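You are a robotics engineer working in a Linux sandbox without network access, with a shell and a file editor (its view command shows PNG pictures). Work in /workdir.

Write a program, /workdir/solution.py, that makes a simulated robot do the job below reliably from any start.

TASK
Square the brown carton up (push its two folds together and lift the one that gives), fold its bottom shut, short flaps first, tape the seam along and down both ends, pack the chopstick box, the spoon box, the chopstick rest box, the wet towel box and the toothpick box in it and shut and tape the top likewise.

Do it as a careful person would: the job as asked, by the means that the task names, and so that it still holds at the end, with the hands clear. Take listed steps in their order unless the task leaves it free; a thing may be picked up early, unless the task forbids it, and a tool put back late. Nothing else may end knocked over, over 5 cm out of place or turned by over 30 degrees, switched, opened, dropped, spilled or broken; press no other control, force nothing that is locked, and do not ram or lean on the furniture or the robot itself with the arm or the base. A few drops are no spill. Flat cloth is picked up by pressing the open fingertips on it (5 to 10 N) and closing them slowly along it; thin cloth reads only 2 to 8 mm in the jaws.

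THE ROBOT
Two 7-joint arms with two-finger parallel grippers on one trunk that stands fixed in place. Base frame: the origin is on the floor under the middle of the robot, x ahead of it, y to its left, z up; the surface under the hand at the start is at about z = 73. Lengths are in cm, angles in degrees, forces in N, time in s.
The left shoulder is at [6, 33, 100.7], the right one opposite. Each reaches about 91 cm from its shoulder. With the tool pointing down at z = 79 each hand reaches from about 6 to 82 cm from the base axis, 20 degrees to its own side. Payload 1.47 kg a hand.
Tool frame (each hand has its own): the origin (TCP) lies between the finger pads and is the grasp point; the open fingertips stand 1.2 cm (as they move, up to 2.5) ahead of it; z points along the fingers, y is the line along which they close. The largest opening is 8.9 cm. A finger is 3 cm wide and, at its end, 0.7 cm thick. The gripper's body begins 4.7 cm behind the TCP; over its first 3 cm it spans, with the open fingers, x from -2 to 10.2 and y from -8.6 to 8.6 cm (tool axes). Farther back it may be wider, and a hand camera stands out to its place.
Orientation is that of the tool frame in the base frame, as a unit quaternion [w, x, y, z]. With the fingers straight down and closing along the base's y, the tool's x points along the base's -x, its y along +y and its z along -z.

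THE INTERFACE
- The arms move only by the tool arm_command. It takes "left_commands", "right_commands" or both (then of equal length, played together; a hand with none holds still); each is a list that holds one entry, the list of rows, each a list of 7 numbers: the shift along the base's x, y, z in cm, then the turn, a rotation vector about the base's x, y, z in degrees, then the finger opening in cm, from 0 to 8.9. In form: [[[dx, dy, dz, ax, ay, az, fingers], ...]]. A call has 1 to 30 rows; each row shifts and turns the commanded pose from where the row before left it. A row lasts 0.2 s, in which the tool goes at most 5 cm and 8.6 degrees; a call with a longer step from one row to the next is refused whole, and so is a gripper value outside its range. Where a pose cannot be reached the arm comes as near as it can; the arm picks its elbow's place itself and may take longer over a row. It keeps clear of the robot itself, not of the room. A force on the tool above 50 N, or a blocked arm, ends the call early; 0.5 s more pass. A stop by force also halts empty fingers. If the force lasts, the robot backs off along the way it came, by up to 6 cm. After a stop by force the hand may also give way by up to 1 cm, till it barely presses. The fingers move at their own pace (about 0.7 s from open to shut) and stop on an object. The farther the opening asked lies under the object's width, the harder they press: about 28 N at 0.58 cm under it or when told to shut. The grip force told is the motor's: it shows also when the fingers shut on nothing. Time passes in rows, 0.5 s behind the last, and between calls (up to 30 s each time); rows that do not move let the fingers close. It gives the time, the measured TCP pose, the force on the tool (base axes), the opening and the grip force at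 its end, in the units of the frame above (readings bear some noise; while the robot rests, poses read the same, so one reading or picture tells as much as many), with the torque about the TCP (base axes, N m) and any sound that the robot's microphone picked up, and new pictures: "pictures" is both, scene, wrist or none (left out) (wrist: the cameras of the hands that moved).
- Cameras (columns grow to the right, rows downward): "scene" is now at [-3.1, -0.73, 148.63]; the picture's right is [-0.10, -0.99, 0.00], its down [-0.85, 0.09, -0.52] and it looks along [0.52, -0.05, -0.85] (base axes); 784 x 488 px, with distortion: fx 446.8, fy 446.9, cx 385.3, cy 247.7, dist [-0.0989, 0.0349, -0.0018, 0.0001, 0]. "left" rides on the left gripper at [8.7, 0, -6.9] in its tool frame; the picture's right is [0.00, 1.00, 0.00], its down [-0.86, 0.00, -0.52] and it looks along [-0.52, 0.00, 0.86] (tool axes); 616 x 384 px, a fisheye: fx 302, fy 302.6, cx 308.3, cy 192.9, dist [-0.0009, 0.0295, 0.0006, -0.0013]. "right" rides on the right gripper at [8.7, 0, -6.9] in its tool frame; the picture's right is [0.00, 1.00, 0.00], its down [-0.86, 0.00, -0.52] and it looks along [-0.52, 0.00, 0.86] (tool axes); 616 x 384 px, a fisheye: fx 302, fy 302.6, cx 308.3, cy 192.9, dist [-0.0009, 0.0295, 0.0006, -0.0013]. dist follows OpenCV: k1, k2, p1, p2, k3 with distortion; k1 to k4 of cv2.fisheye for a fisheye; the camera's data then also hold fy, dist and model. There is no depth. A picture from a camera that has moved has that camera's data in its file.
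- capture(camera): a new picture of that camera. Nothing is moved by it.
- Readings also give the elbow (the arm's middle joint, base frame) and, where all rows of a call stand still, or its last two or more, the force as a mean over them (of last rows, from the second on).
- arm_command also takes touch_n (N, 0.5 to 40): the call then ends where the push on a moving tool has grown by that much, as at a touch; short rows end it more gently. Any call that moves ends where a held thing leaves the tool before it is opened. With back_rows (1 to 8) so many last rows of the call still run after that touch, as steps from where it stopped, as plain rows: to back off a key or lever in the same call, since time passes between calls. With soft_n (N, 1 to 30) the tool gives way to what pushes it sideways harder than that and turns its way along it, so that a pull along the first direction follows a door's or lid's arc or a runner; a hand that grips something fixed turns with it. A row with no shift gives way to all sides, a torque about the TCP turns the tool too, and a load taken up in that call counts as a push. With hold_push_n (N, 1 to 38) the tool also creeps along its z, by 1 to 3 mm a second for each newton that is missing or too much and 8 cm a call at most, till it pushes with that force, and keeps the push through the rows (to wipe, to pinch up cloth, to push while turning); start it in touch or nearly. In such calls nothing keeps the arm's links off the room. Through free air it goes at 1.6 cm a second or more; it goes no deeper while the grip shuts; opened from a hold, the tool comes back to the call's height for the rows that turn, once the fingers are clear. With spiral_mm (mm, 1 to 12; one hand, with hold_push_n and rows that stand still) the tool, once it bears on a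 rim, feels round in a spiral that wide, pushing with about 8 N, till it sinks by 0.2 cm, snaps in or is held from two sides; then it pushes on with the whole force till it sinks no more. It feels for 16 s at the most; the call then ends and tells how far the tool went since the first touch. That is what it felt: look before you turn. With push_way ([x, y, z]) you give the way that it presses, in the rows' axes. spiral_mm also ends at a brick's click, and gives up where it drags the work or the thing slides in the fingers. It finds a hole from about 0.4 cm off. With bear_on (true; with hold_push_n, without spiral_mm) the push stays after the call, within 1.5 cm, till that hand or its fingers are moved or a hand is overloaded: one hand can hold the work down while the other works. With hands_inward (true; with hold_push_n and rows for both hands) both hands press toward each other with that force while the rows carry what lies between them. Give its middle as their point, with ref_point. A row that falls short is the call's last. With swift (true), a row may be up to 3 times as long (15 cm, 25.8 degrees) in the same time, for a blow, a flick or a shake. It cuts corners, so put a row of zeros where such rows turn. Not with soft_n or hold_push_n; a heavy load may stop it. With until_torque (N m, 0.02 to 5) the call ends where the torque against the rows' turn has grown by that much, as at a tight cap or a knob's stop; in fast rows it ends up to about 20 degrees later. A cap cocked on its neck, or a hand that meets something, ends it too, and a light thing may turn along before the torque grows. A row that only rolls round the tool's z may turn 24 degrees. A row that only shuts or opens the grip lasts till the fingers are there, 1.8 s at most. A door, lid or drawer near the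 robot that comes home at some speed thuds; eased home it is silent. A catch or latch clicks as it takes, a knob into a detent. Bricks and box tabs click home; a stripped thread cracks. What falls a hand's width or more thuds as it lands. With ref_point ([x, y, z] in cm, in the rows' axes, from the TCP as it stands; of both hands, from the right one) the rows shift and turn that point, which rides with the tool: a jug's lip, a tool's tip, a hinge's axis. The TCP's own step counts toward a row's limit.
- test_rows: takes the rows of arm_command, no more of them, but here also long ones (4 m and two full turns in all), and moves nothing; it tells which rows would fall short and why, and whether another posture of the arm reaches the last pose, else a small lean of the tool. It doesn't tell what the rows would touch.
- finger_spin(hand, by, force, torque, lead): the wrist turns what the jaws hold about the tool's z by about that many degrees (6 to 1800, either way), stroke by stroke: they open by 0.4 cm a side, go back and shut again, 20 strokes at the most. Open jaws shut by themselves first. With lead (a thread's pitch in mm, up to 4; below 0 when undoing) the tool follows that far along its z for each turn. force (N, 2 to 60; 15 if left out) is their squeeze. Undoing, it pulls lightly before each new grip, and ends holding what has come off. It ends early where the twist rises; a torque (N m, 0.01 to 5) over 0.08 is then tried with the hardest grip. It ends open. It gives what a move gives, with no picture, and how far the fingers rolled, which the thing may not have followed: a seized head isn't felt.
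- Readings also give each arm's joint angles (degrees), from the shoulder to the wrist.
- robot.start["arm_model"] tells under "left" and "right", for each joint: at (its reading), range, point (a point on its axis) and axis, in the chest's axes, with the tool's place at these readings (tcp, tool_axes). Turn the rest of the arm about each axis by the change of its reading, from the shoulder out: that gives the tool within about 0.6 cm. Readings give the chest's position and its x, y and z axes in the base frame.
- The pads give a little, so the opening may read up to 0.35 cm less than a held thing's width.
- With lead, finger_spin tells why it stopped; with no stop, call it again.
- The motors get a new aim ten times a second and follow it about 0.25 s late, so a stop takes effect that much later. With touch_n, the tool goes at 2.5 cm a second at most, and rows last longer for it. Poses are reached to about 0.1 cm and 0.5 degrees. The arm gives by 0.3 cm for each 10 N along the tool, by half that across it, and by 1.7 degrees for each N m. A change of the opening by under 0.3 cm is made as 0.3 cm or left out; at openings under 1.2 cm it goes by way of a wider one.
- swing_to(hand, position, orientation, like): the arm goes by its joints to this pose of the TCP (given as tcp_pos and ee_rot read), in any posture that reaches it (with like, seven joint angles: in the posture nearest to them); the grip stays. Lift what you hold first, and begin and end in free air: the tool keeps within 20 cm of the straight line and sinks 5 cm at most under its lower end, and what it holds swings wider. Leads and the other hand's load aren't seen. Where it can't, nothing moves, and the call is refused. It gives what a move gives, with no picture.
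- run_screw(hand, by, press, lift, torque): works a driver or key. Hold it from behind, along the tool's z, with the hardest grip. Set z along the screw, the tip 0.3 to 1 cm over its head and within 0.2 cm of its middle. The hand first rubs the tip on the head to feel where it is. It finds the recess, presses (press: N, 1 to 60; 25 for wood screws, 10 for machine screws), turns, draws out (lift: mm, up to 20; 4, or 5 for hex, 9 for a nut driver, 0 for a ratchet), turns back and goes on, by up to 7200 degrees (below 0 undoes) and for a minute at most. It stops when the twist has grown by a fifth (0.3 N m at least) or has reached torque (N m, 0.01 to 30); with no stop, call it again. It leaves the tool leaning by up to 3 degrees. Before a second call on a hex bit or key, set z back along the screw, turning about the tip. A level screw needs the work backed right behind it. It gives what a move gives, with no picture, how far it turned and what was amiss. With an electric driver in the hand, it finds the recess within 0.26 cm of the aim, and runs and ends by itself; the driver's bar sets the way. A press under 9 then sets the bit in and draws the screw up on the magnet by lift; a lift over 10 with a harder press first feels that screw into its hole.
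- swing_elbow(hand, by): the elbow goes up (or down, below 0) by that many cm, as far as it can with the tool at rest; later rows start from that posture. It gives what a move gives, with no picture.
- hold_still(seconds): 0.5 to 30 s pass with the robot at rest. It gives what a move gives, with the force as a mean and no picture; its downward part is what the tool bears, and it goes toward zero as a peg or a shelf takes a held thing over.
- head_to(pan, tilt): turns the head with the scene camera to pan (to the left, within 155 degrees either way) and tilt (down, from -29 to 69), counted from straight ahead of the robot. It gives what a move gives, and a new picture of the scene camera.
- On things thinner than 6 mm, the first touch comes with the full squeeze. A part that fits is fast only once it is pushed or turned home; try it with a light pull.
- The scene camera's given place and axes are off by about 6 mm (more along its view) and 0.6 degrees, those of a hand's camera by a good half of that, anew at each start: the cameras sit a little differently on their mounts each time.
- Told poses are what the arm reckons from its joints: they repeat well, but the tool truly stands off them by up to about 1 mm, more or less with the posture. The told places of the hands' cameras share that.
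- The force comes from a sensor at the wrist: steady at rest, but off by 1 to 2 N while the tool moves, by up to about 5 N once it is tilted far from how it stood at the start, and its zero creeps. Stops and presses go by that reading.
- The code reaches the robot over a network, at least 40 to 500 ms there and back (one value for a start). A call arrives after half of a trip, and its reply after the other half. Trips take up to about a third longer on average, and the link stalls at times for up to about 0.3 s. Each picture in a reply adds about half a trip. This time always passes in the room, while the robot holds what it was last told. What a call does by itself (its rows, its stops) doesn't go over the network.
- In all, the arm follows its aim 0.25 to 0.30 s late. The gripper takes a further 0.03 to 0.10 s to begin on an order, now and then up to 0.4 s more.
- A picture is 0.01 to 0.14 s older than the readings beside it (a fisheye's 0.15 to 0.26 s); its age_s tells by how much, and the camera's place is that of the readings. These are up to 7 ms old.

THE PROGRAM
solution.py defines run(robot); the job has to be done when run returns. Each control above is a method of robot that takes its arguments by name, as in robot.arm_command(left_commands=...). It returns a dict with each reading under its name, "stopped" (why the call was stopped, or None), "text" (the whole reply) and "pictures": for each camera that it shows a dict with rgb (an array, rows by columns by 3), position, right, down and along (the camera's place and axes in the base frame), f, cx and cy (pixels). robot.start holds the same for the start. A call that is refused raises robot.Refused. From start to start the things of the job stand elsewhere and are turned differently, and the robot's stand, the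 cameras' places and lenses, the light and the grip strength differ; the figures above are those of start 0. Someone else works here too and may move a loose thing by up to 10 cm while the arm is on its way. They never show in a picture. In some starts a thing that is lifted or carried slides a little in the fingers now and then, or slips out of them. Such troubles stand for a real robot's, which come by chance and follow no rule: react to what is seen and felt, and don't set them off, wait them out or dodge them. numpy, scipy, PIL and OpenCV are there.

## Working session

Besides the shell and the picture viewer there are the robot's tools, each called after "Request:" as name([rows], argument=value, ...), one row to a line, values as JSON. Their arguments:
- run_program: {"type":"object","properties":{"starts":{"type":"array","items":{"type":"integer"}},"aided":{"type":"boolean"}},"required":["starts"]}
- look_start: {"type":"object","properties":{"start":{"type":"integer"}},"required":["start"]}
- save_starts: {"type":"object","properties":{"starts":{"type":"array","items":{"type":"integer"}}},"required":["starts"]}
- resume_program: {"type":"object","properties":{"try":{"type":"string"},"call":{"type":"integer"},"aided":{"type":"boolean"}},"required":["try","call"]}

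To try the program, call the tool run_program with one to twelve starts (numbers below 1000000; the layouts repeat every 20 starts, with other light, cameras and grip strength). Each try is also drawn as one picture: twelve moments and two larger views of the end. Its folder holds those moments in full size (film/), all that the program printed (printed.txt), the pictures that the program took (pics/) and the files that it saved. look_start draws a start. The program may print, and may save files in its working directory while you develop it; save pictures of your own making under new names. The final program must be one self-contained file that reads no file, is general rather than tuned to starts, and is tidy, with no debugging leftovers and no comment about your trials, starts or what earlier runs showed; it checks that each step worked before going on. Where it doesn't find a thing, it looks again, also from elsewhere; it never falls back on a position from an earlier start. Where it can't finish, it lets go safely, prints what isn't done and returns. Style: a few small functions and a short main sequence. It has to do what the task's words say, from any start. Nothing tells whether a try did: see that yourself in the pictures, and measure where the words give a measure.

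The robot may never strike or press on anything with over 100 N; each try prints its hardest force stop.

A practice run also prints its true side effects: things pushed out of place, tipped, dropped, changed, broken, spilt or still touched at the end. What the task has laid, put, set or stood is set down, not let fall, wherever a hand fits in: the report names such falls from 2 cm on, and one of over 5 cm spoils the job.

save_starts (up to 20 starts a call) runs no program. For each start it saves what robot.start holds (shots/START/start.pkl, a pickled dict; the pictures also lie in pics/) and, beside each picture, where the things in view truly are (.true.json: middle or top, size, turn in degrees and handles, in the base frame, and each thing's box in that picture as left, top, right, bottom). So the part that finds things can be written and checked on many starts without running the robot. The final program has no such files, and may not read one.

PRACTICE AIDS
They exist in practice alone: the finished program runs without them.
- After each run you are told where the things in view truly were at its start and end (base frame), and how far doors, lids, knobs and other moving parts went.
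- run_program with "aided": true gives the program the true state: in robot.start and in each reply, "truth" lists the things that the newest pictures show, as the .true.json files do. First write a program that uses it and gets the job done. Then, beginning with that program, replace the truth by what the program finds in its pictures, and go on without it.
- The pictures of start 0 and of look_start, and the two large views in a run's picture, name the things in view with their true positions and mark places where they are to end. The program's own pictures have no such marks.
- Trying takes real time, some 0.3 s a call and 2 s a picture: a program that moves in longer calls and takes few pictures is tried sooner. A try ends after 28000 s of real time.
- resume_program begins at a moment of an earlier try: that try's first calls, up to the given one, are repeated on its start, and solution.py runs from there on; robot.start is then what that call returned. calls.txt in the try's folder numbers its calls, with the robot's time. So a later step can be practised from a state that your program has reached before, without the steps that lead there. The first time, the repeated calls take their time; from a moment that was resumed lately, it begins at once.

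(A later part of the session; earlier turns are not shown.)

Request:
run_program(starts=[0,2,21,28,29,31,33,36,38,39,19,7], aided=true)

```text
start 0: the program ran to its end; ended at 1159 s after 552 calls; force stops 0; side effects: none; picture: runs/036_start0/film.png
truly, at the start (base frame, cm): brown carton middle [43.6, 10.6, 74.0], turned -90.0 degrees; chopstick box middle [47.3, -44.5, 75.3], turned 166.0 degrees; brown carton inside top [39.1, 10.6, 82.6], turned -90.0 degrees; spoon box middle [32.3, 33.6, 75.6], turned -88.0 degrees; chopstick rest box middle [40.3, 33.1, 75.3], turned -93.0 degrees; wet towel box middle [48.4, 36.8, 75.6], turned 74.0 degrees; toothpick box middle [59.9, 30.8, 75.4], turned -14.0 degrees; brown carton back bottom flap middle [34.2, -6.4, 75.0], turned to 0.0 degrees (shut 90.0, open 0.0); brown carton back wall middle [43.5, -6.4, 75.0], turned to 178.0 degrees (shut 90.0, open 0.0); teal prep board middle [44.1, 1.1, 73.4], turned -90.0 degrees; brown carton back top flap middle [52.9, -6.4, 75.0], turned to 0.0 degrees (shut 90.0, open 0.0); brown carton left wall middle [43.6, 14.1, 74.7], turned to 2.0 degrees (shut 90.0, open 0.0); brown carton left bottom flap middle [34.6, 14.1, 74.7], turned to 0.0 degrees (shut 90.0, open 0.0); brown carton front bottom flap middle [34.2, 10.6, 74.0], turned to 0.0 degrees (shut 90.0, open 0.0); brown carton left top flap middle [52.6, 14.1, 74.7], turned to 0.0 degrees (shut 90.0, open 0.0); red tape gun middle [43.9, -28.4, 76.7], turned 0.0 degrees
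truly, at the end (base frame, cm): brown carton middle [60.5, -0.3, 79.0], turned -91.0 degrees; brown carton right top flap middle [51.7, -8.0, 83.7], turned to 90.0 degrees (shut 90.0, open 0.0); brown carton left top flap middle [51.9, 7.7, 83.7], turned to 90.0 degrees (shut 90.0, open 0.0); brown carton back top flap middle [47.4, -0.1, 84.1], turned to 90.3 degrees (shut 90.0, open 0.0); brown carton right wall middle [51.6, -12.3, 79.0], turned to 89.9 degrees (shut 90.0, open 0.0)
truly, parts that move: brown carton back bottom flap turns from 90 (shut) to 0 (open) degrees: 0 at the start, -2.2 to 90.3 on the way, 90 at the end; brown carton back wall turns from 90 (shut) to 0 (open) degrees: 178 at the start, 45 to 178 on the way, 90.1 at the end; brown carton back top flap turns from 90 (shut) to 0 (open) degrees: 0 at the start, -1.3 to 90.3 on the way, 90.3 at the end; brown carton left wall turns from 90 (shut) to 0 (open) degrees: 2 at the start, 2 to 135 on the way, 89.9 at the end; brown carton left bottom flap turns from 90 (shut) to 0 (open) degrees: 0 at the start, 0 to 96.5 on the way, 89.7 at the end; brown carton front bottom flap turns from 90 (shut) to 0 (open) degrees: 0 at the start, -2.9 to 90.3 on the way, 90 at the end; brown carton left top flap turns from 90 (shut) to 0 (open) degrees: 0 at the start, 0 to 96.8 on the way, 90 at the end; brown carton right wall turns from 90 (shut) to 0 (open) degrees: 2 at the start, 2 to 93.1 on the way, 89.9 at the end

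start 2: the program ran to its end; ended at 1050 s after 525 calls; force stops 0; side effects: none; picture: runs/036_start2/film.png
truly, at the start (base frame, cm): brown carton middle [43.9, 4.3, 74.0], turned -89.0 degrees; chopstick box middle [45.4, -47.2, 75.3], turned 1.0 degrees; brown carton inside top [39.4, 4.2, 82.6], turned -89.0 degrees; spoon box middle [33.0, 26.3, 75.6], turned -92.0 degrees; chopstick rest box middle [40.5, 27.8, 75.3], turned -86.0 degrees; wet towel box middle [48.1, 27.4, 75.6], turned -88.0 degrees; toothpick box middle [59.4, 29.4, 75.4], turned 145.0 degrees; brown carton back wall middle [44.2, -12.7, 75.0], turned to 178.0 degrees (shut 90.0, open 0.0); teal prep board middle [44.6, -5.2, 73.4], turned -89.0 degrees; brown carton back top flap middle [53.6, -12.5, 75.0], turned to 0.0 degrees (shut 90.0, open 0.0); brown carton back bottom flap middle [34.8, -12.9, 75.0], turned to 0.0 degrees (shut 90.0, open 0.0); brown carton left wall middle [43.8, 7.8, 74.7], turned to 2.0 degrees (shut 90.0, open 0.0); brown carton front top flap middle [53.3, 4.5, 74.0], turned to 0.0 degrees (shut 90.0, open 0.0); brown carton left top flap middle [52.8, 8.0, 74.7], turned to 0.0 degrees (shut 90.0, open 0.0); brown carton front bottom flap middle [34.5, 4.1, 74.0], turned to 0.0 degrees (shut 90.0, open 0.0); brown carton left bottom flap middle [34.8, 7.6, 74.7], turned to 0.0 degrees (shut 90.0, open 0.0)
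truly, at the end (base frame, cm): brown carton middle [61.9, -0.7, 79.0], turned -92.0 degrees; brown carton right top flap middle [53.0, -8.3, 83.7], turned to 90.0 degrees (shut 90.0, open 0.0); brown carton left top flap middle [53.4, 7.4, 83.7], turned to 90.0 degrees (shut 90.0, open 0.0); brown carton back top flap middle [48.8, -0.3, 84.1], turned to 90.3 degrees (shut 90.0, open 0.0)
truly, parts that move: brown carton back wall turns from 90 (shut) to 0 (open) degrees: 178 at the start, 45 to 178 on the way, 90.1 at the end; brown carton back top flap turns from 90 (shut) to 0 (open) degrees: 0 at the start, -1.5 to 90.3 on the way, 90.3 at the end; brown carton back bottom flap turns from 90 (shut) to 0 (open) degrees: 0 at the start, 0 to 90.3 on the way, 90 at the end; brown carton left wall turns from 90 (shut) to 0 (open) degrees: 2 at the start, 2 to 135 on the way, 89.9 at the end; brown carton front top flap turns from 90 (shut) to 0 (open) degrees: 0 at the start, -1.4 to 90.3 on the way, 90.2 at the end; brown carton left top flap turns from 90 (shut) to 0 (open) degrees: 0 at the start, 0 to 97.4 on the way, 90 at the end; brown carton front bottom flap turns from 90 (shut) to 0 (open) degrees: 0 at the start, -1.2 to 90.3 on the way, 90 at the end; brown carton left bottom flap turns from 90 (shut) to 0 (open) degrees: 0 at the start, 0 to 96.5 on the way, 89.7 at the end

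start 21: the program ran to its end; ended at 1177 s after 621 calls; force stops 0; side effects: none; picture: runs/036_start21/film.png
truly, at the start (base frame, cm): brown carton middle [65.5, 10.5, 74.0], turned -90.0 degrees; chopstick box middle [70.1, -44.4, 75.3], turned 146.0 degrees; brown carton inside top [61.0, 10.6, 82.6], turned -90.0 degrees; spoon box middle [54.4, 33.6, 75.6], turned -88.0 degrees; chopstick rest box middle [62.4, 33.1, 75.3], turned -93.0 degrees; wet towel box middle [70.4, 33.5, 75.6], turned -89.0 degrees; toothpick box middle [78.6, 37.1, 75.4], turned -168.0 degrees; brown carton back bottom flap middle [56.0, -6.4, 75.0], turned to 0.0 degrees (shut 90.0, open 0.0); brown carton right bottom flap middle [56.3, -9.9, 74.3], turned to -0.0 degrees (shut 90.0, open 0.0); brown carton back wall middle [65.3, -6.4, 75.0], turned to 178.0 degrees (shut 90.0, open 0.0); brown carton left bottom flap middle [56.5, 14.1, 74.7], turned to 0.0 degrees (shut 90.0, open 0.0); brown carton front bottom flap middle [56.1, 10.6, 74.0], turned to 0.0 degrees (shut 90.0, open 0.0); teal prep board middle [65.9, 1.0, 73.4], turned -90.0 degrees; brown carton left wall middle [65.5, 14.1, 74.7], turned to 2.0 degrees (shut 90.0, open 0.0); brown carton back top flap middle [74.7, -6.5, 75.0], turned to 0.0 degrees (shut 90.0, open 0.0); red tape gun middle [65.5, -28.4, 76.7], turned 0.0 degrees
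truly, at the end (base frame, cm): brown carton middle [68.7, 0.0, 79.0], turned -90.0 degrees
truly, parts that move: brown carton back bottom flap turns from 90 (shut) to 0 (open) degrees: 0 at the start, 0 to 90.3 on the way, 90 at the end; brown carton right bottom flap turns from 90 (shut) to 0 (open) degrees: -0 at the start, -0 to 96.3 on the way, 89.7 at the end; brown carton back wall turns from 90 (shut) to 0 (open) degrees: 178 at the start, 45 to 178 on the way, 90.3 at the end; brown carton left bottom flap turns from 90 (shut) to 0 (open) degrees: 0 at the start, 0 to 95.9 on the way, 89.7 at the end; brown carton front bottom flap turns from 90 (shut) to 0 (open) degrees: 0 at the start, -1.1 to 90.3 on the way, 90 at the end; brown carton left wall turns from 90 (shut) to 0 (open) degrees: 2 at the start, 2 to 135 on the way, 89.7 at the end; brown carton back top flap turns from 90 (shut) to 0 (open) degrees: 0 at the start, -1.5 to 90.3 on the way, 90.3 at the end; brown carton right wall turns from 90 (shut) to 0 (open) degrees: 2 at the start, 2 to 135 on the way, 89.7 at the end

start 28: the program ran to its end; ended at 992 s after 514 calls; force stops 0; side effects: none; picture: runs/036_start28/film.png
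truly, at the start (base frame, cm): brown carton middle [37.9, 12.5, 74.0], turned -90.0 degrees; chopstick box middle [38.5, -39.0, 75.3], turned 0.0 degrees; brown carton inside top [33.4, 12.5, 82.6], turned -90.0 degrees; spoon box middle [26.5, 35.5, 75.6], turned -88.0 degrees; chopstick rest box middle [34.5, 35.0, 75.3], turned -93.0 degrees; wet towel box middle [42.5, 35.5, 75.6], turned -89.0 degrees; toothpick box middle [53.8, 29.0, 75.4], turned 80.0 degrees; brown carton back top flap middle [47.3, -4.5, 75.0], turned to 0.0 degrees (shut 90.0, open 0.0); brown carton back wall middle [37.9, -4.5, 75.0], turned to 178.0 degrees (shut 90.0, open 0.0); teal prep board middle [38.4, 3.0, 73.4], turned -90.0 degrees; brown carton front top flap middle [47.3, 12.5, 74.0], turned to 0.0 degrees (shut 90.0, open 0.0); brown carton left top flap middle [46.9, 16.0, 74.7], turned to 0.0 degrees (shut 90.0, open 0.0); brown carton back bottom flap middle [28.5, -4.5, 75.0], turned to 0.0 degrees (shut 90.0, open 0.0); brown carton left wall middle [37.9, 16.0, 74.7], turned to 2.0 degrees (shut 90.0, open 0.0); carton leaflet middle [73.4, 6.6, 86.3], turned -83.0 degrees; brown carton front bottom flap middle [28.5, 12.5, 74.0], turned to 0.0 degrees (shut 90.0, open 0.0)
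truly, at the end (base frame, cm): brown carton middle [54.5, 0.1, 79.0], turned -90.0 degrees; brown carton left top flap middle [45.8, 8.0, 83.7], turned to 90.0 degrees (shut 90.0, open 0.0); brown carton right top flap middle [45.8, -7.7, 83.7], turned to 90.0 degrees (shut 90.0, open 0.0); brown carton back top flap middle [41.4, 0.1, 84.1], turned to 90.3 degrees (shut 90.0, open 0.0); brown carton left wall middle [45.8, 12.3, 79.0], turned to 89.8 degrees (shut 90.0, open 0.0); brown carton right wall middle [45.8, -12.0, 79.0], turned to 89.8 degrees (shut 90.0, open 0.0); red tape gun middle [38.7, -26.5, 76.7], turned 0.0 degrees; brown carton front top flap middle [50.2, 0.1, 84.1], turned to 90.3 degrees (shut 90.0, open 0.0)
truly, parts that move: brown carton back top flap turns from 90 (shut) to 0 (open) degrees: 0 at the start, -1.4 to 90.3 on the way, 90.3 at the end; brown carton back wall turns from 90 (shut) to 0 (open) degrees: 178 at the start, 45 to 178 on the way, 90.2 at the end; brown carton front top flap turns from 90 (shut) to 0 (open) degrees: 0 at the start, -2.4 to 90.3 on the way, 90.3 at the end; brown carton left top flap turns from 90 (shut) to 0 (open) degrees: 0 at the start, 0 to 97.7 on the way, 90 at the end; brown carton back bottom flap turns from 90 (shut) to 0 (open) degrees: 0 at the start, 0 to 90.3 on the way, 90 at the end; brown carton left wall turns from 90 (shut) to 0 (open) degrees: 2 at the start, 2 to 135 on the way, 89.8 at the end; brown carton front bottom flap turns from 90 (shut) to 0 (open) degrees: 0 at the start, -0.9 to 90.3 on the way, 90 at the end; brown carton right wall turns from 90 (shut) to 0 (open) degrees: 2 at the start, 2 to 93.9 on the way, 89.8 at the end

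start 29: the program ran to its end; ended at 640 s after 440 calls; force stops 0; side effects: none; picture: runs/036_start29/film.png
truly, at the start (base frame, cm): brown carton middle [39.9, 9.4, 74.0], turned -91.0 degrees; chopstick box middle [40.9, -45.3, 75.3], turned -178.0 degrees; brown carton inside top [35.5, 9.5, 82.6], turned -91.0 degrees; spoon box middle [27.7, 40.6, 75.6], turned -82.0 degrees; chopstick rest box middle [31.3, 27.6, 75.3], turned -169.0 degrees; wet towel box middle [39.4, 40.8, 75.6], turned 87.0 degrees; toothpick box middle [57.6, 27.8, 75.4], turned -117.0 degrees; brown carton back top flap middle [48.9, -7.8, 75.0], turned to 0.0 degrees (shut 90.0, open 0.0); brown carton back wall middle [39.6, -7.6, 75.0], turned to 178.0 degrees (shut 90.0, open 0.0); teal prep board middle [40.2, -0.1, 73.4], turned -91.0 degrees; brown carton back bottom flap middle [30.2, -7.4, 75.0], turned to 0.0 degrees (shut 90.0, open 0.0); brown carton front top flap middle [49.3, 9.2, 74.0], turned to 0.0 degrees (shut 90.0, open 0.0); brown carton left top flap middle [49.0, 12.7, 74.7], turned to 0.0 degrees (shut 90.0, open 0.0); brown carton left wall middle [40.0, 12.9, 74.7], turned to 2.0 degrees (shut 90.0, open 0.0); red tape gun middle [39.4, -29.6, 76.7], turned -1.0 degrees; carton leaflet middle [74.5, -7.9, 86.3], turned -84.0 degrees
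truly, at the end (base frame, cm): brown carton middle [42.2, 2.3, 87.5], turned -93.0 degrees; chopstick box middle [40.9, -45.3, 75.3], turned -178.0 degrees; brown carton inside top [50.9, 1.8, 91.7], turned -93.0 degrees; spoon box middle [27.7, 40.6, 75.6], turned -82.0 degrees; chopstick rest box middle [31.3, 27.6, 75.3], turned -169.0 degrees; wet towel box middle [39.4, 40.8, 75.6], turned 87.0 degrees; toothpick box middle [57.6, 27.8, 75.4], turned -117.0 degrees; brown carton front bottom flap middle [45.7, 2.1, 95.1], turned to 52.1 degrees (shut 90.0, open 0.0); brown carton left bottom flap middle [51.4, 9.6, 92.1], turned to 87.6 degrees (shut 90.0, open 0.0); brown carton right bottom flap middle [50.5, -6.1, 92.1], turned to 87.6 degrees (shut 90.0, open 0.0); brown carton right wall middle [50.1, -10.4, 87.2], turned to 89.7 degrees (shut 90.0, open 0.0); brown carton left wall middle [51.5, 13.9, 87.2], turned to 89.7 degrees (shut 90.0, open 0.0); brown carton back bottom flap middle [56.3, 1.4, 94.8], turned to 52.3 degrees (shut 90.0, open 0.0); red tape gun middle [49.1, -34.5, 79.3], turned 92.0 degrees
truly, parts that move: brown carton back top flap turns from 90 (shut) to 0 (open) degrees: 0 at the start, -0.7 to 5.7 on the way, 0 at the end; brown carton back wall turns from 90 (shut) to 0 (open) degrees: 178 at the start, 45 to 178 on the way, 90.3 at the end; brown carton back bottom flap turns from 90 (shut) to 0 (open) degrees: 0 at the start, -2.6 to 90.3 on the way, 52.3 at the end; brown carton front top flap turns from 90 (shut) to 0 (open) degrees: 0 at the start, -1.4 to 3.7 on the way, 0.4 at the end; brown carton left top flap turns from 90 (shut) to 0 (open) degrees: 0 at the start, -0.2 to 0.4 on the way, 0.3 at the end; brown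 carton left wall turns from 90 (shut) to 0 (open) degrees: 2 at the start, 2 to 135 on the way, 89.7 at the end; brown carton right bottom flap turns from 90 (shut) to 0 (open) degrees: -0 at the start, -0 to 99.4 on the way, 87.6 at the end; brown carton right top flap turns from 90 (shut) to 0 (open) degrees: -0 at the start, -0.1 to 0.5 on the way, -0.1 at the end

start 31: the program ran to its end; ended at 1110 s after 520 calls; force stops 0; side effects: none; picture: runs/036_start31/film.png
truly, at the start (base frame, cm): brown carton middle [40.1, 17.2, 74.0], turned -90.0 degrees; chopstick box middle [40.9, -34.3, 75.3], turned 0.0 degrees; brown carton inside top [35.7, 17.1, 82.6], turned -90.0 degrees; spoon box middle [28.7, 40.1, 75.6], turned -88.0 degrees; chopstick rest box middle [36.7, 39.6, 75.3], turned -93.0 degrees; wet towel box middle [44.7, 40.2, 75.6], turned -89.0 degrees; toothpick box middle [54.7, 41.2, 75.4], turned 71.0 degrees; brown carton back top flap middle [49.6, 0.2, 75.0], turned to 0.0 degrees (shut 90.0, open 0.0); brown carton back wall middle [40.2, 0.2, 75.0], turned to 178.0 degrees (shut 90.0, open 0.0); teal prep board middle [40.7, 7.7, 73.4], turned -90.0 degrees; brown carton front top flap middle [49.5, 17.2, 74.0], turned to 0.0 degrees (shut 90.0, open 0.0); brown carton left top flap middle [49.1, 20.7, 74.7], turned to 0.0 degrees (shut 90.0, open 0.0); brown carton left wall middle [40.1, 20.7, 74.7], turned to 2.0 degrees (shut 90.0, open 0.0); brown carton back bottom flap middle [30.8, 0.1, 75.0], turned to 0.0 degrees (shut 90.0, open 0.0); brown carton front bottom flap middle [30.7, 17.1, 74.0], turned to 0.0 degrees (shut 90.0, open 0.0); brown carton left bottom flap middle [31.1, 20.6, 74.7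], turned to 0.0 degrees (shut 90.0, open 0.0)
truly, at the end (base frame, cm): brown carton middle [56.3, 2.2, 79.0], turned -88.0 degrees; brown carton left top flap middle [47.3, 9.8, 83.7], turned to 90.0 degrees (shut 90.0, open 0.0); brown carton right top flap middle [47.9, -6.0, 83.7], turned to 90.0 degrees (shut 90.0, open 0.0); brown carton back top flap middle [43.3, 1.7, 84.1], turned to 90.3 degrees (shut 90.0, open 0.0); brown carton left wall middle [47.1, 14.1, 79.0], turned to 89.9 degrees (shut 90.0, open 0.0); red tape gun middle [41.2, -21.8, 76.7], turned 1.0 degrees; brown carton front top flap middle [52.0, 2.1, 84.1], turned to 90.3 degrees (shut 90.0, open 0.0); brown carton right wall middle [48.1, -10.3, 79.0], turned to 89.9 degrees (shut 90.0, open 0.0)
truly, parts that move: brown carton back top flap turns from 90 (shut) to 0 (open) degrees: 0 at the start, -1.7 to 90.3 on the way, 90.3 at the end; brown carton back wall turns from 90 (shut) to 0 (open) degrees: 178 at the start, 45 to 178 on the way, 90.1 at the end; brown carton front top flap turns from 90 (shut) to 0 (open) degrees: 0 at the start, -2 to 90.3 on the way, 90.3 at the end; brown carton left top flap turns from 90 (shut) to 0 (open) degrees: 0 at the start, 0 to 97.3 on the way, 90 at the end; brown carton left wall turns from 90 (shut) to 0 (open) degrees: 2 at the start, 2 to 135 on the way, 89.9 at the end; brown carton back bottom flap turns from 90 (shut) to 0 (open) degrees: 0 at the start, 0 to 90.3 on the way, 90 at the end; brown carton front bottom flap turns from 90 (shut) to 0 (open) degrees: 0 at the start, -1.5 to 90.3 on the way, 90 at the end; brown carton left bottom flap turns from 90 (shut) to 0 (open) degrees: 0 at the start, 0 to 96.7 on the way,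 89.7 at the end

start 33: the program ran to its end; ended at 1122 s after 545 calls; force stops 0; side effects: none; picture: runs/036_start33/film.png
truly, at the start (base frame, cm): chopstick box middle [38.2, -56.0, 75.3], turned -15.0 degrees; brown carton inside top [40.3, -2.3, 82.6], turned -91.0 degrees; spoon box middle [33.7, 20.8, 75.6], turned -89.0 degrees; chopstick rest box middle [42.5, 16.8, 75.3], turned 97.0 degrees; wet towel box middle [49.7, 20.6, 75.6], turned -90.0 degrees; toothpick box middle [58.8, 13.8, 75.4], turned 36.0 degrees; brown carton back wall middle [44.6, -19.3, 75.0], turned to 178.0 degrees (shut 90.0, open 0.0); brown carton back bottom flap middle [35.2, -19.2, 75.0], turned to 0.0 degrees (shut 90.0, open 0.0); brown carton back top flap middle [53.9, -19.5, 75.0], turned to 0.0 degrees (shut 90.0, open 0.0); teal prep board middle [45.2, -11.9, 73.4], turned -91.0 degrees; red tape gun middle [44.6, -41.3, 76.7], turned -1.0 degrees; brown carton left wall middle [44.8, 1.2, 74.7], turned to 2.0 degrees (shut 90.0, open 0.0); brown carton front bottom flap middle [35.4, -2.2, 74.0], turned to 0.0 degrees (shut 90.0, open 0.0); brown carton left bottom flap middle [35.8, 1.3, 74.7], turned to 0.0 degrees (shut 90.0, open 0.0); brown carton left top flap middle [53.8, 1.0, 74.7], turned to 0.0 degrees (shut 90.0, open 0.0); brown carton front top flap middle [54.1, -2.5, 74.0], turned to 0.0 degrees (shut 90.0, open 0.0)
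truly, at the end (base frame, cm): brown carton middle [62.2, -6.7, 79.0], turned -97.0 degrees; brown carton right top flap middle [52.7, -13.5, 83.7], turned to 90.0 degrees (shut 90.0, open 0.0); brown carton back top flap middle [49.3, -5.2, 84.1], turned to 90.3 degrees (shut 90.0, open 0.0); brown carton right wall middle [52.2, -17.8, 79.0], turned to 89.8 degrees (shut 90.0, open 0.0)
truly, parts that move: brown carton back wall turns from 90 (shut) to 0 (open) degrees: 178 at the start, 45 to 178 on the way, 90.2 at the end; brown carton back bottom flap turns from 90 (shut) to 0 (open) degrees: 0 at the start, 0 to 90.3 on the way, 90 at the end; brown carton back top flap turns from 90 (shut) to 0 (open) degrees: 0 at the start, -1.5 to 90.3 on the way, 90.3 at the end; brown carton left wall turns from 90 (shut) to 0 (open) degrees: 2 at the start, 2 to 135 on the way, 89.8 at the end; brown carton front bottom flap turns from 90 (shut) to 0 (open) degrees: 0 at the start, -1.5 to 90.3 on the way, 90 at the end; brown carton left bottom flap turns from 90 (shut) to 0 (open) degrees: 0 at the start, 0 to 96.8 on the way, 89.7 at the end; brown carton left top flap turns from 90 (shut) to 0 (open) degrees: 0 at the start, 0 to 97.1 on the way, 90 at the end; brown carton front top flap turns from 90 (shut) to 0 (open) degrees: 0 at the start, -2.4 to 90.3 on the way, 90.3 at the end

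start 36: the program ran to its end; ended at 1029 s after 557 calls; force stops 0; side effects: none; picture: runs/036_start36/film.png
truly, at the start (base frame, cm): brown carton middle [39.1, 9.1, 74.0], turned -91.0 degrees; chopstick box middle [38.6, -46.9, 75.3], turned -146.0 degrees; brown carton inside top [34.7, 9.1, 82.6], turned -91.0 degrees; spoon box middle [24.7, 30.8, 75.6], turned -95.0 degrees; chopstick rest box middle [37.1, 34.7, 75.3], turned -121.0 degrees; wet towel box middle [54.6, 39.3, 75.6], turned 77.0 degrees; toothpick box middle [52.8, 23.6, 75.4], turned -4.0 degrees; brown carton back top flap middle [48.4, -8.0, 75.0], turned to 0.0 degrees (shut 90.0, open 0.0); brown carton back wall middle [39.0, -7.9, 75.0], turned to 178.0 degrees (shut 90.0, open 0.0); teal prep board middle [39.5, -0.4, 73.4], turned -91.0 degrees; brown carton front top flap middle [48.5, 9.0, 74.0], turned to 0.0 degrees (shut 90.0, open 0.0); brown carton left top flap middle [48.2, 12.5, 74.7], turned to 0.0 degrees (shut 90.0, open 0.0); brown carton left wall middle [39.2, 12.6, 74.7], turned to 2.0 degrees (shut 90.0, open 0.0); brown carton back bottom flap middle [29.6, -7.8, 75.0], turned to 0.0 degrees (shut 90.0, open 0.0); brown carton front bottom flap middle [29.8, 9.2, 74.0], turned to 0.0 degrees (shut 90.0, open 0.0); brown carton left bottom flap middle [30.2, 12.7, 74.7], turned to 0.0 degrees (shut 90.0, open 0.0)
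truly, at the end (base frame, cm): brown carton middle [55.6, -0.5, 79.0], turned -91.0 degrees; brown carton left top flap middle [47.0, 7.5, 83.7], turned to 90.0 degrees (shut 90.0, open 0.0); brown carton back top flap middle [42.5, -0.4, 84.1], turned to 90.3 degrees (shut 90.0, open 0.0); brown carton right top flap middle [46.8, -8.3, 83.7], turned to 90.0 degrees (shut 90.0, open 0.0); brown carton left wall middle [47.0, 11.8, 79.0], turned to 89.8 degrees (shut 90.0, open 0.0); red tape gun middle [39.9, -29.9, 76.7], turned 0.0 degrees
truly, parts that move: brown carton back top flap turns from 90 (shut) to 0 (open) degrees: 0 at the start, -1.5 to 90.3 on the way, 90.3 at the end; brown carton back wall turns from 90 (shut) to 0 (open) degrees: 178 at the start, 45 to 178 on the way, 90.2 at the end; brown carton front top flap turns from 90 (shut) to 0 (open) degrees: 0 at the start, -2.7 to 90.3 on the way, 90.3 at the end; brown carton left top flap turns from 90 (shut) to 0 (open) degrees: 0 at the start, 0 to 97.2 on the way, 90 at the end; brown carton left wall turns from 90 (shut) to 0 (open) degrees: 2 at the start, 2 to 135 on the way, 89.8 at the end; brown carton back bottom flap turns from 90 (shut) to 0 (open) degrees: 0 at the start, 0 to 90.3 on the way, 90 at the end; brown carton front bottom flap turns from 90 (shut) to 0 (open) degrees: 0 at the start, -1.5 to 90.3 on the way, 90 at the end; brown carton left bottom flap turns from 90 (shut) to 0 (open) degrees: 0 at the start, 0 to 96.9 on the way, 89.7 at the end

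start 38: the program ran to its end; ended at 527 s after 309 calls; force stops 8, the hardest at 54 N; side effects: none; picture: runs/036_start38/film.png
truly, at the start (base frame, cm): chopstick box middle [70.1, -42.5, 75.2], turned 5.0 degrees; brown carton inside top [59.9, 13.7, 82.6], turned -90.0 degrees; spoon box middle [53.3, 36.7, 75.6], turned -88.0 degrees; chopstick rest box middle [61.3, 36.2, 75.3], turned -93.0 degrees; wet towel box middle [69.3, 36.6, 75.6], turned -89.0 degrees; toothpick box middle [77.3, 38.9, 75.4], turned 167.0 degrees; brown carton back bottom flap middle [54.9, -3.3, 75.0], turned to 0.0 degrees (shut 90.0, open 0.0); brown carton right bottom flap middle [55.2, -6.8, 74.3], turned to -0.0 degrees (shut 90.0, open 0.0); brown carton back wall middle [64.3, -3.3, 75.0], turned to 178.0 degrees (shut 90.0, open 0.0); brown carton front bottom flap middle [55.0, 13.7, 74.0], turned to 0.0 degrees (shut 90.0, open 0.0); teal prep board middle [64.8, 4.1, 73.4], turned -90.0 degrees; brown carton left bottom flap middle [55.4, 17.2, 74.7], turned to 0.0 degrees (shut 90.0, open 0.0); brown carton back top flap middle [73.6, -3.4, 75.0], turned to 0.0 degrees (shut 90.0, open 0.0); red tape gun middle [64.4, -25.3, 76.7], turned 0.0 degrees; brown carton left wall middle [64.4, 17.2, 74.7], turned to 2.0 degrees (shut 90.0, open 0.0); brown carton front top flap middle [73.8, 13.6, 74.0], turned to 0.0 degrees (shut 90.0, open 0.0)
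truly, at the end (base frame, cm): brown carton middle [47.5, 0.8, 87.4], turned -92.0 degrees; chopstick box middle [70.1, -42.5, 75.2], turned 5.0 degrees; brown carton inside top [56.1, 0.5, 91.9], turned -92.0 degrees; spoon box middle [53.3, 36.7, 75.6], turned -88.0 degrees; chopstick rest box middle [61.3, 36.2, 75.3], turned -93.0 degrees; wet towel box middle [69.3, 36.6, 75.6], turned -89.0 degrees; toothpick box middle [77.3, 38.9, 75.4], turned 167.0 degrees; brown carton front bottom flap middle [47.8, 0.8, 96.8], turned to 4.5 degrees (shut 90.0, open 0.0); brown carton right bottom flap middle [55.9, -7.9, 94.3], turned to 59.2 degrees (shut 90.0, open 0.0); brown carton left bottom flap middle [56.4, 9.0, 94.3], turned to 59.7 degrees (shut 90.0, open 0.0); brown carton right wall middle [55.8, -11.6, 87.4], turned to 89.9 degrees (shut 90.0, open 0.0); brown carton left wall middle [56.5, 12.7, 87.4], turned to 89.9 degrees (shut 90.0, open 0.0)
truly, parts that move: brown carton back bottom flap turns from 90 (shut) to 0 (open) degrees: 0 at the start, -2.4 to 1.2 on the way, 1.2 at the end; brown carton right bottom flap turns from 90 (shut) to 0 (open) degrees: -0 at the start, -0 to 97.6 on the way, 59.2 at the end; brown carton back wall turns from 90 (shut) to 0 (open) degrees: 178 at the start, 45 to 178 on the way, 90.1 at the end; brown carton front bottom flap turns from 90 (shut) to 0 (open) degrees: 0 at the start, -3.4 to 4.8 on the way, 4.5 at the end; brown carton left bottom flap turns from 90 (shut) to 0 (open) degrees: 0 at the start, 0 to 94.4 on the way, 59.7 at the end; brown carton back top flap turns from 90 (shut) to 0 (open) degrees: 0 at the start, 0 to 2.4 on the way, 0.6 at the end; brown carton left wall turns from 90 (shut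) to 0 (open) degrees: 2 at the start, 2 to 135 on the way, 89.9 at the end; brown carton front top flap turns from 90 (shut) to 0 (open) degrees: 0 at the start, 0 to 4.9 on the way, 4.4 at the end

start 39: the program ran to its end; ended at 1053 s after 524 calls; force stops 0; side effects: none; picture: runs/036_start39/film.png
truly, at the start (base frame, cm): brown carton middle [40.1, -3.6, 74.0], turned -90.0 degrees; chopstick box middle [50.4, -51.6, 75.3], turned -10.0 degrees; brown carton inside top [35.6, -3.6, 82.6], turned -90.0 degrees; spoon box middle [28.7, 21.8, 75.6], turned -88.0 degrees; chopstick rest box middle [36.7, 21.3, 75.3], turned -93.0 degrees; wet towel box middle [44.7, 21.8, 75.6], turned -89.0 degrees; toothpick box middle [57.4, 15.8, 75.4], turned -79.0 degrees; brown carton back wall middle [40.0, -20.6, 75.0], turned to 178.0 degrees (shut 90.0, open 0.0); brown carton back top flap middle [49.4, -20.6, 75.0], turned to 0.0 degrees (shut 90.0, open 0.0); brown carton back bottom flap middle [30.6, -20.5, 75.0], turned to 0.0 degrees (shut 90.0, open 0.0); teal prep board middle [40.4, -10.7, 73.4], turned -90.0 degrees; brown carton left top flap middle [49.1, -0.1, 74.7], turned to 0.0 degrees (shut 90.0, open 0.0); brown carton front top flap middle [49.4, -3.7, 74.0], turned to 0.0 degrees (shut 90.0, open 0.0); brown carton left wall middle [40.1, -0.1, 74.7], turned to 2.0 degrees (shut 90.0, open 0.0); red tape gun middle [40.1, -40.2, 76.7], turned 0.0 degrees; brown carton front bottom flap middle [30.7, -3.6, 74.0], turned to 0.0 degrees (shut 90.0, open 0.0)
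truly, at the end (base frame, cm): brown carton middle [59.0, -8.2, 79.0], turned -98.0 degrees; brown carton right top flap middle [49.3, -14.8, 83.7], turned to 90.0 degrees (shut 90.0, open 0.0); brown carton back top flap middle [46.1, -6.4, 84.1], turned to 90.3 degrees (shut 90.0, open 0.0); brown carton right wall middle [48.7, -19.0, 79.0], turned to 89.8 degrees (shut 90.0, open 0.0); brown carton front top flap middle [54.8, -7.6, 84.1], turned to 90.2 degrees (shut 90.0, open 0.0); brown carton back wall middle [41.8, -5.8, 79.0], turned to 90.2 degrees (shut 90.0, open 0.0)
truly, parts that move: brown carton back wall turns from 90 (shut) to 0 (open) degrees: 178 at the start, 45 to 178 on the way, 90.2 at the end; brown carton back top flap turns from 90 (shut) to 0 (open) degrees: 0 at the start, -1.5 to 90.3 on the way, 90.3 at the end; brown carton back bottom flap turns from 90 (shut) to 0 (open) degrees: 0 at the start, 0 to 90.3 on the way, 90 at the end; brown carton left top flap turns from 90 (shut) to 0 (open) degrees: 0 at the start, 0 to 97.5 on the way, 90 at the end; brown carton front top flap turns from 90 (shut) to 0 (open) degrees: 0 at the start, -2.8 to 90.3 on the way, 90.2 at the end; brown carton left wall turns from 90 (shut) to 0 (open) degrees: 2 at the start, 2 to 135 on the way, 89.8 at the end; brown carton front bottom flap turns from 90 (shut) to 0 (open) degrees: 0 at the start, -1 to 90.3 on the way, 90 at the end; brown carton right wall turns from 90 (shut) to 0 (open) degrees: 2 at the start, 2 to 93.1 on the way, 89.8 at the end

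start 19: the program ran to its end; ended at 1069 s after 554 calls; force stops 0; side effects: none; picture: runs/036_start19/film.png
truly, at the start (base frame, cm): brown carton middle [40.1, -3.6, 74.0], turned -90.0 degrees; chopstick box middle [50.4, -51.7, 75.3], turned -10.0 degrees; brown carton inside top [35.6, -3.6, 82.6], turned -90.0 degrees; spoon box middle [28.7, 21.8, 75.6], turned -88.0 degrees; chopstick rest box middle [36.7, 21.3, 75.3], turned -93.0 degrees; wet towel box middle [44.7, 21.8, 75.6], turned -89.0 degrees; toothpick box middle [57.4, 15.8, 75.4], turned -79.0 degrees; brown carton back wall middle [40.0, -20.6, 75.0], turned to 178.0 degrees (shut 90.0, open 0.0); brown carton back top flap middle [49.3, -20.7, 75.0], turned to 0.0 degrees (shut 90.0, open 0.0); teal prep board middle [40.4, -10.7, 73.4], turned -90.0 degrees; brown carton front top flap middle [49.4, -3.7, 74.0], turned to 0.0 degrees (shut 90.0, open 0.0); brown carton left wall middle [40.1, -0.1, 74.7], turned to 2.0 degrees (shut 90.0, open 0.0); brown carton left top flap middle [49.1, -0.2, 74.7], turned to 0.0 degrees (shut 90.0, open 0.0); brown carton back bottom flap middle [30.6, -20.6, 75.0], turned to 0.0 degrees (shut 90.0, open 0.0); brown carton front bottom flap middle [30.7, -3.6, 74.0], turned to 0.0 degrees (shut 90.0, open 0.0); brown carton left bottom flap middle [31.1, -0.1, 74.7], turned to 0.0 degrees (shut 90.0, open 0.0)
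truly, at the end (base frame, cm): brown carton middle [57.3, -7.8, 79.0], turned -97.0 degrees; brown carton right top flap middle [47.7, -14.5, 83.7], turned to 90.0 degrees (shut 90.0, open 0.0); brown carton back top flap middle [44.3, -6.1, 84.1], turned to 90.3 degrees (shut 90.0, open 0.0); brown carton right wall middle [47.1, -18.8, 79.0], turned to 89.8 degrees (shut 90.0, open 0.0); brown carton front top flap middle [53.0, -7.2, 84.1], turned to 90.3 degrees (shut 90.0, open 0.0); brown carton left top flap middle [49.7, 1.1, 83.7], turned to 90.0 degrees (shut 90.0, open 0.0); brown carton back wall middle [40.1, -5.6, 79.0], turned to 90.2 degrees (shut 90.0, open 0.0)
truly, parts that move: brown carton back wall turns from 90 (shut) to 0 (open) degrees: 178 at the start, 45 to 178 on the way, 90.2 at the end; brown carton back top flap turns from 90 (shut) to 0 (open) degrees: 0 at the start, -1.7 to 90.3 on the way, 90.3 at the end; brown carton front top flap turns from 90 (shut) to 0 (open) degrees: 0 at the start, -3.5 to 90.3 on the way, 90.3 at the end; brown carton left wall turns from 90 (shut) to 0 (open) degrees: 2 at the start, 2 to 135 on the way, 89.8 at the end; brown carton left top flap turns from 90 (shut) to 0 (open) degrees: 0 at the start, 0 to 95.7 on the way, 90 at the end; brown carton back bottom flap turns from 90 (shut) to 0 (open) degrees: 0 at the start, 0 to 90.3 on the way, 90 at the end; brown carton front bottom flap turns from 90 (shut) to 0 (open) degrees: 0 at the start, -1.6 to 90.3 on the way, 90 at the end; brown carton left bottom flap turns from 90 (shut) to 0 (open) degrees: 0 at the start, 0 to 96.5 on the way, 89.7 at the end

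start 7: the program ran to its end; ended at 1082 s after 550 calls; force stops 0; side effects: none; picture: runs/036_start7/film.png
truly, at the start (base frame, cm): brown carton middle [44.7, 4.0, 74.0], turned -89.0 degrees; chopstick box middle [41.0, -51.3, 75.3], turned -162.0 degrees; brown carton inside top [40.3, 4.0, 82.6], turned -89.0 degrees; spoon box middle [30.0, 33.5, 75.6], turned 100.0 degrees; chopstick rest box middle [41.2, 26.5, 75.3], turned -92.0 degrees; wet towel box middle [52.2, 27.4, 75.6], turned -111.0 degrees; toothpick box middle [63.3, 28.4, 75.3], turned 174.0 degrees; brown carton back top flap middle [54.3, -12.9, 75.0], turned to 0.0 degrees (shut 90.0, open 0.0); brown carton back wall middle [44.9, -13.0, 75.0], turned to 178.0 degrees (shut 90.0, open 0.0); teal prep board middle [45.3, -5.5, 73.4], turned -89.0 degrees; brown carton back bottom flap middle [35.5, -13.1, 75.0], turned to 0.0 degrees (shut 90.0, open 0.0); brown carton front top flap middle [54.1, 4.1, 74.0], turned to 0.0 degrees (shut 90.0, open 0.0); brown carton left top flap middle [53.7, 7.6, 74.7], turned to 0.0 degrees (shut 90.0, open 0.0); brown carton left wall middle [44.7, 7.5, 74.7], turned to 2.0 degrees (shut 90.0, open 0.0); brown carton front bottom flap middle [35.4, 3.9, 74.0], turned to 0.0 degrees (shut 90.0, open 0.0); red tape gun middle [45.4, -35.0, 76.7], turned 1.0 degrees
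truly, at the end (base frame, cm): brown carton middle [62.8, -1.2, 79.0], turned -92.0 degrees; brown carton right top flap middle [53.8, -8.8, 83.7], turned to 90.0 degrees (shut 90.0, open 0.0); brown carton left top flap middle [54.4, 7.0, 83.7], turned to 90.0 degrees (shut 90.0, open 0.0); brown carton back top flap middle [49.8, -0.7, 84.1], turned to 90.3 degrees (shut 90.0, open 0.0)
truly, parts that move: brown carton back top flap turns from 90 (shut) to 0 (open) degrees: 0 at the start, -1.5 to 90.3 on the way, 90.3 at the end; brown carton back wall turns from 90 (shut) to 0 (open) degrees: 178 at the start, 45 to 178 on the way, 90.1 at the end; brown carton back bottom flap turns from 90 (shut) to 0 (open) degrees: 0 at the start, -2.9 to 90.3 on the way, 90 at the end; brown carton front top flap turns from 90 (shut) to 0 (open) degrees: 0 at the start, -2.5 to 90.3 on the way, 90.3 at the end; brown carton left top flap turns from 90 (shut) to 0 (open) degrees: 0 at the start, 0 to 98.5 on the way, 90 at the end; brown carton left wall turns from 90 (shut) to 0 (open) degrees: 2 at the start, 2 to 135 on the way, 89.9 at the end; brown carton front bottom flap turns from 90 (shut) to 0 (open) degrees: 0 at the start, -4 to 90.3 on the way, 90 at the end; brown carton right wall turns from 90 (shut) to 0 (open) degrees: 2 at the start, 2 to 93.3 on the way, 89.9 at the end
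```

```bash
cd /workdir; grep -E 'TROUBLE|AIDED|SHORT|Stopped|DONE|Error|REFUSED' runs/036_start*/printed.txt | cut -c1-190 | sed 's/runs.036_//; s/.printed.txt//'
```

```text
start0:TROUBLE pack: something was in the way of the chopstick rest box
start0:DONE
start19:TROUBLE pack: stopped in row 4 (left hand): the held thing left the tool; the commanded pose is now the measured one
start19:DONE
start2:DONE
start21:TROUBLE pack: stopped in row 11 (left hand): the held thing left the tool; the commanded pose is now the measured one
start21:TROUBLE pack: something was in the way of the spoon box
start21:DONE
start28:DONE
start29:TROUBLE seal: stopped in row 8 (right hand): the held thing left the tool; the commanded pose is now the measured one
start29:TROUBLE seal: the tape gun is not where it was seen
start29:TROUBLE seal: the tape gun is not where it was seen
start29:TROUBLE seal: the tape gun is not where it was seen
start29:TROUBLE seal: the tape gun is not where it was seen
start29:TROUBLE seal: the tape gun is not where it was seen
start29:TROUBLE seal: the tape gun is not where it was seen
start29:TROUBLE seal: the tape gun is not where it was seen
start29:Stopped: the tape gun is not where it was seen. Not done: taping the bottom, putting the tape gun aside, laying it on its side, standing it upright, packing the 
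start31:DONE
start33:TROUBLE pack: stopped in row 7 (left hand): the held thing left the tool; the commanded pose is now the measured one
start33:DONE
start36:   AIDED
start36:DONE
start38:TROUBLE fold: stopped in row 18 (right hand): the force on the tool passed its limit at 54 N (the readings are from after the stop); the commanded pose is now th
start38:   AIDED
start38:TROUBLE fold: stopped in row 17 (right hand): the force on the tool passed its limit at 52 N (the readings are from after the stop); the commanded pose is now th
start38:   AIDED
start38:TROUBLE fold: stopped in row 16 (right hand): the force on the tool passed its limit at 54 N (the readings are from after the stop); the commanded pose is now th
start38:   AIDED
start38:TROUBLE fold: stopped in row 16 (right hand): the force on the tool passed its limit at 51 N (the readings are from after the stop); the commanded pose is now th
start38:   AIDED
start38:TROUBLE fold: stopped in row 17 (right hand): the force on the tool passed its limit at 51 N (the readings are from after the stop); the commanded pose is now th
start38:   AIDED
start38:TROUBLE fold: stopped in row 17 (right hand): the force on the tool passed its limit at 52 N (the readings are from after the stop); the commanded pose is now th
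start38:   AIDED
start38:TROUBLE fold: stopped in row 17 (right hand): the force on the tool passed its limit at 53 N (the readings are from after the stop); the commanded pose is now th
start38:   AIDED
start38:TROUBLE fold: stopped in row 16 (right hand): the force on the tool passed its limit at 52 N (the readings are from after the stop); the commanded pose is now th
start38:Stopped: stopped in row 16 (right hand): the force on the tool passed its limit at 52 N (the readings are from after the stop); the commanded pose is now the mea
start39:DONE
start7:DONE
```

```bash
cd /workdir; cat dev/lg.sh; grep -v '^ *$' runs/036_start38/printed.txt | cut -c1-200 | head -70 | grep -vE 'both'; echo ======; grep -B6 -A3 AIDED runs/036_start36/printed.txt | cut -c1-200
```

```text
# lg.sh run pattern-to-drop
for f in /workdir/runs/$1*/printed.txt; do echo "== $f"; grep -v -E "^ *$|${2:-zzzz}" $f | cut -c1-${3:-170}; done
    3 find MAT [65.   3.5] 0 q 0.50 err None
    3 find GUN [ 61. -27.] 0 q 0.58 err None
    3 swing right 14.4 [ -2. -41.   0. 117.  24. 103. -86.]
   11 survey GUN [ 60.6 -26.8] 0.6 q 0.47 err [0.3 0.2 0.6]
   15 survey GUN [ 60.6 -26.8] 1.0 q 0.64 err [0.3 0.2 1. ]
   22 survey GUN [ 60.7 -27.1] 0.6 q 0.61 err [ 0.4 -0.1  0.6]
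   22 mount [-1.7  0.5 -0.7] r[ 61.4 -18.8 101.5]F[0 0 0]w8.9
   28 find FLAT [65.   4.5] 0 q 0.79 err None
   28 swing right 9.9 [ 24. -48.  -3. 125. -11.  81.  21.]
   35 survey FLAT [64.3  4.9] 0.3 q 0.56 err None
   39 swing left 8.8 [  6. -38.   4. 112.   3. 106.  10.]
   43 swing right 8.5 [ 10. -38.   2. 112.   1. 106.  12.]
   48 bare carton 0.0
   55 board left l[61.3 27.3 76. ]F[0 0 0]w0.0 r[ 61.5 -17.6  78.1]F[0 0 0]w0.0
   58 board right l[61.3 27.3 76.2]F[0 0 0]w0.0 r[ 61.5 -17.6  76.2]F[-1  0  1]w0.0
   63 gap 42.92 l[61.3 27.5 76.2]F[ 0  1 -1]w0.0 r[ 61.6 -15.4  76.4]F[ 0 -1  0]w0.0
   75 angles W 61.6 61.6 118.4 B 0.0 -0.0 0.1 0.0 T 0.0 - - 0.0 [64.8, 15.0, 74.0] -91.0 0
   95 STOP stopped in row 13 (right hand): the held thing left the tool; the commanded pose is now th
   98 held l[61.2 40.7 98.3]F[0 0 0]w0.0 r[61.5  8.8 87.7]F[-5 -6 13]w5.1
  109 STOP stopped in row 3 (right hand): the held thing left the tool; the commanded pose is now the
  117 angles W - - - B 0.0 - - 0.0 T - - - - [64.6, 8.7, 74.0] -91.0 0
  117 find TUBE [65.5  9. ] 0 q 0.51 err [0.9 0.3 1. ]
  117 swing right 10.9 [ 37. -56. -10. 137. -31.  63.  34.]
  124 survey TUBE [64.8  9.6] -0.8 q 0.76 err [0.2 0.9 0.2]
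  128 swing left 19.5 [ 52. -73. -31. 150.  16.  43. -99.]
  133 swing right 20.1 [ 52. -73. -31. 150.  15.  42. -97.]
  141 bare carton 0.0
  150 squeeze -0.4 4.55 l[63.9 24.8 82.6]F[0 5 2]w3.0 r[63.5 -5.8 82.4]F[-2 -7  0]w3.0
  150 squeeze -0.79 8.06 l[64.  24.8 82.6]F[0 8 2]w3.0 r[63.6 -5.7 82.4]F[ -2 -10   0]w3.0
  151 squeeze -1.04 10.71 l[64.  24.7 82.7]F[ 0 11  3]w3.0 r[63.6 -5.7 82.4]F[ -2 -13   0]w3.0
  152 squeeze -1.18 11.85 l[64.  24.7 82.6]F[-1 12  4]w3.0 r[63.6 -5.8 82.4]F[ -3 -14   0]w3.0
  159 down 0.01 l[58.3 15.2 88.6]F[0 2 0]w3.0 r[ 58.3 -15.3  88.6]F[-3 -2  0]w3.0
  165 find STANDING [59.  -0.5] 0.0 q 0.26 err [ 0.6 -0.7 -1. ]
  165 swing right 9.5 [ 13. -55.   2. 138. -10.  56.  17.]
  173 survey STANDING [58.5 -0. ] 0.8 q 0.76 err [ 0.1 -0.2 -0.2]
  176 swing left 12.2 [  4. -40.   0. 115.  15. 103.  98.]
  180 swing right 14.0 [ 11. -40.  -3. 115.  13. 102. 100.]
  186 bare carton 0.0
  191 angles W 87.4 87.4 92.6 B 82.0 80.2 -3.2 -2.4 T 0.0 -0.0 - - [49.8, 1.0, 87.4] -90.0 90
  204 angles W 87.7 87.7 92.3 B 93.0 92.7 -1.5 -1.5 T - -0.0 - 1.8 [49.5, 1.0, 87.4] -90.0 90
  212 press right 16 [10.3  2. ]
  224 angles W 89.4 89.4 90.6 B 68.1 56.9 4.8 -1.4 T 0.0 -0.0 - - [49.5, 1.1, 87.4] -91.0 90
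  232 press right 16 [14.2  1.5]
  236 STOP stopped in row 18 (right hand): the force on the tool passed its limit at 54 N (the readin
TROUBLE fold: stopped in row 18 (right hand): the force on the tool passed its limit at 54 N (the readings are from after the stop); the commanded pose is now the measured one
  236 angles W 89.9 89.9 90.1 B 56.6 56.7 4.1 1.2 T - 1.5 - 0.6 [47.3, 0.7, 87.4] -92.0 90
  240 find STANDING [58.5 -0.5] -10.0 q 0.14 err [ 2.5 -0.9 -8. ]
  240 swing right 3.7 [  5. -56.   6. 138.  -2.  56.  11.]
  245 find again STANDING [55.   0.5] 0.0 q 0.28 err [-1.   0.1  2. ]
  247 swing right 8.1 [ 24. -48.  -3. 125. -11.  81.  21.]
  252 survey STANDING [55.7 -1.9] -1.3 q 0.33 err [-0.3 -2.3  0.7]
  255 survey STANDING [55.8 -2.2] -1.2 q 0.38 err [-0.2 -2.6  0.8]
  257 survey STANDING [55.7 -1.9] -1.3 q 0.34 err [-0.3 -2.3  0.7]
  261 survey STANDING [55.9 -2.1] -1.3 q 0.37 err [-0.1 -2.5  0.7]
   AIDED
  264 swing left 10.8 [  3. -40.   0. 115.  16. 104.  95.]
  267 swing right 14.2 [ 13. -40.  -4. 116.  12. 101. 104.]
  272 bare carton 0.0
  278 STOP stopped in row 17 (right hand): the force on the tool passed its limit at 52 N (the readin
TROUBLE fold: stopped in row 17 (right hand): the force on the tool passed its limit at 52 N (the readings are from after the stop); the commanded pose is now the measured one
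  278 angles W 89.9 89.9 90.1 B 59.2 58.9 4.3 1.2 T -1.4 1.5 - - [47.4, 0.7, 87.4] -92.0 90
  281 find STANDING [58.5 -0.5] -10.0 q 0.14 err [ 2.4 -0.9 -8. ]
======
  638 area wet towel box [np.float32(0.0)]
  638 find BOXES[3] [54. 37.] 78 q 0.29 err [-0.6 -2.3  1. ]
  638 swing left 3.3 [  5. -48.   5. 125.   0.  80.  10.]
  644 find again BOXES[3] [54.5 39. ] 78 q 0.42 err [-0.1 -0.3  1. ]
  646 swing right 2.6 [  5. -48.   5. 125.   0.  80.  10.]
  649 find again BOXES[3] [ 29.5 -47.5] 0 q 0.45 err [-25.1 -86.8 -77. ]
   AIDED
  651 swing left 8.8 [ 14. -48.   1. 125.  -5.  80.  15.]
  655 survey BOXES[3] [54.9 39.2] 77.4 q 0.62 err [ 0.3 -0.1  0.4]
  659 bare wet towel box 0.0
```

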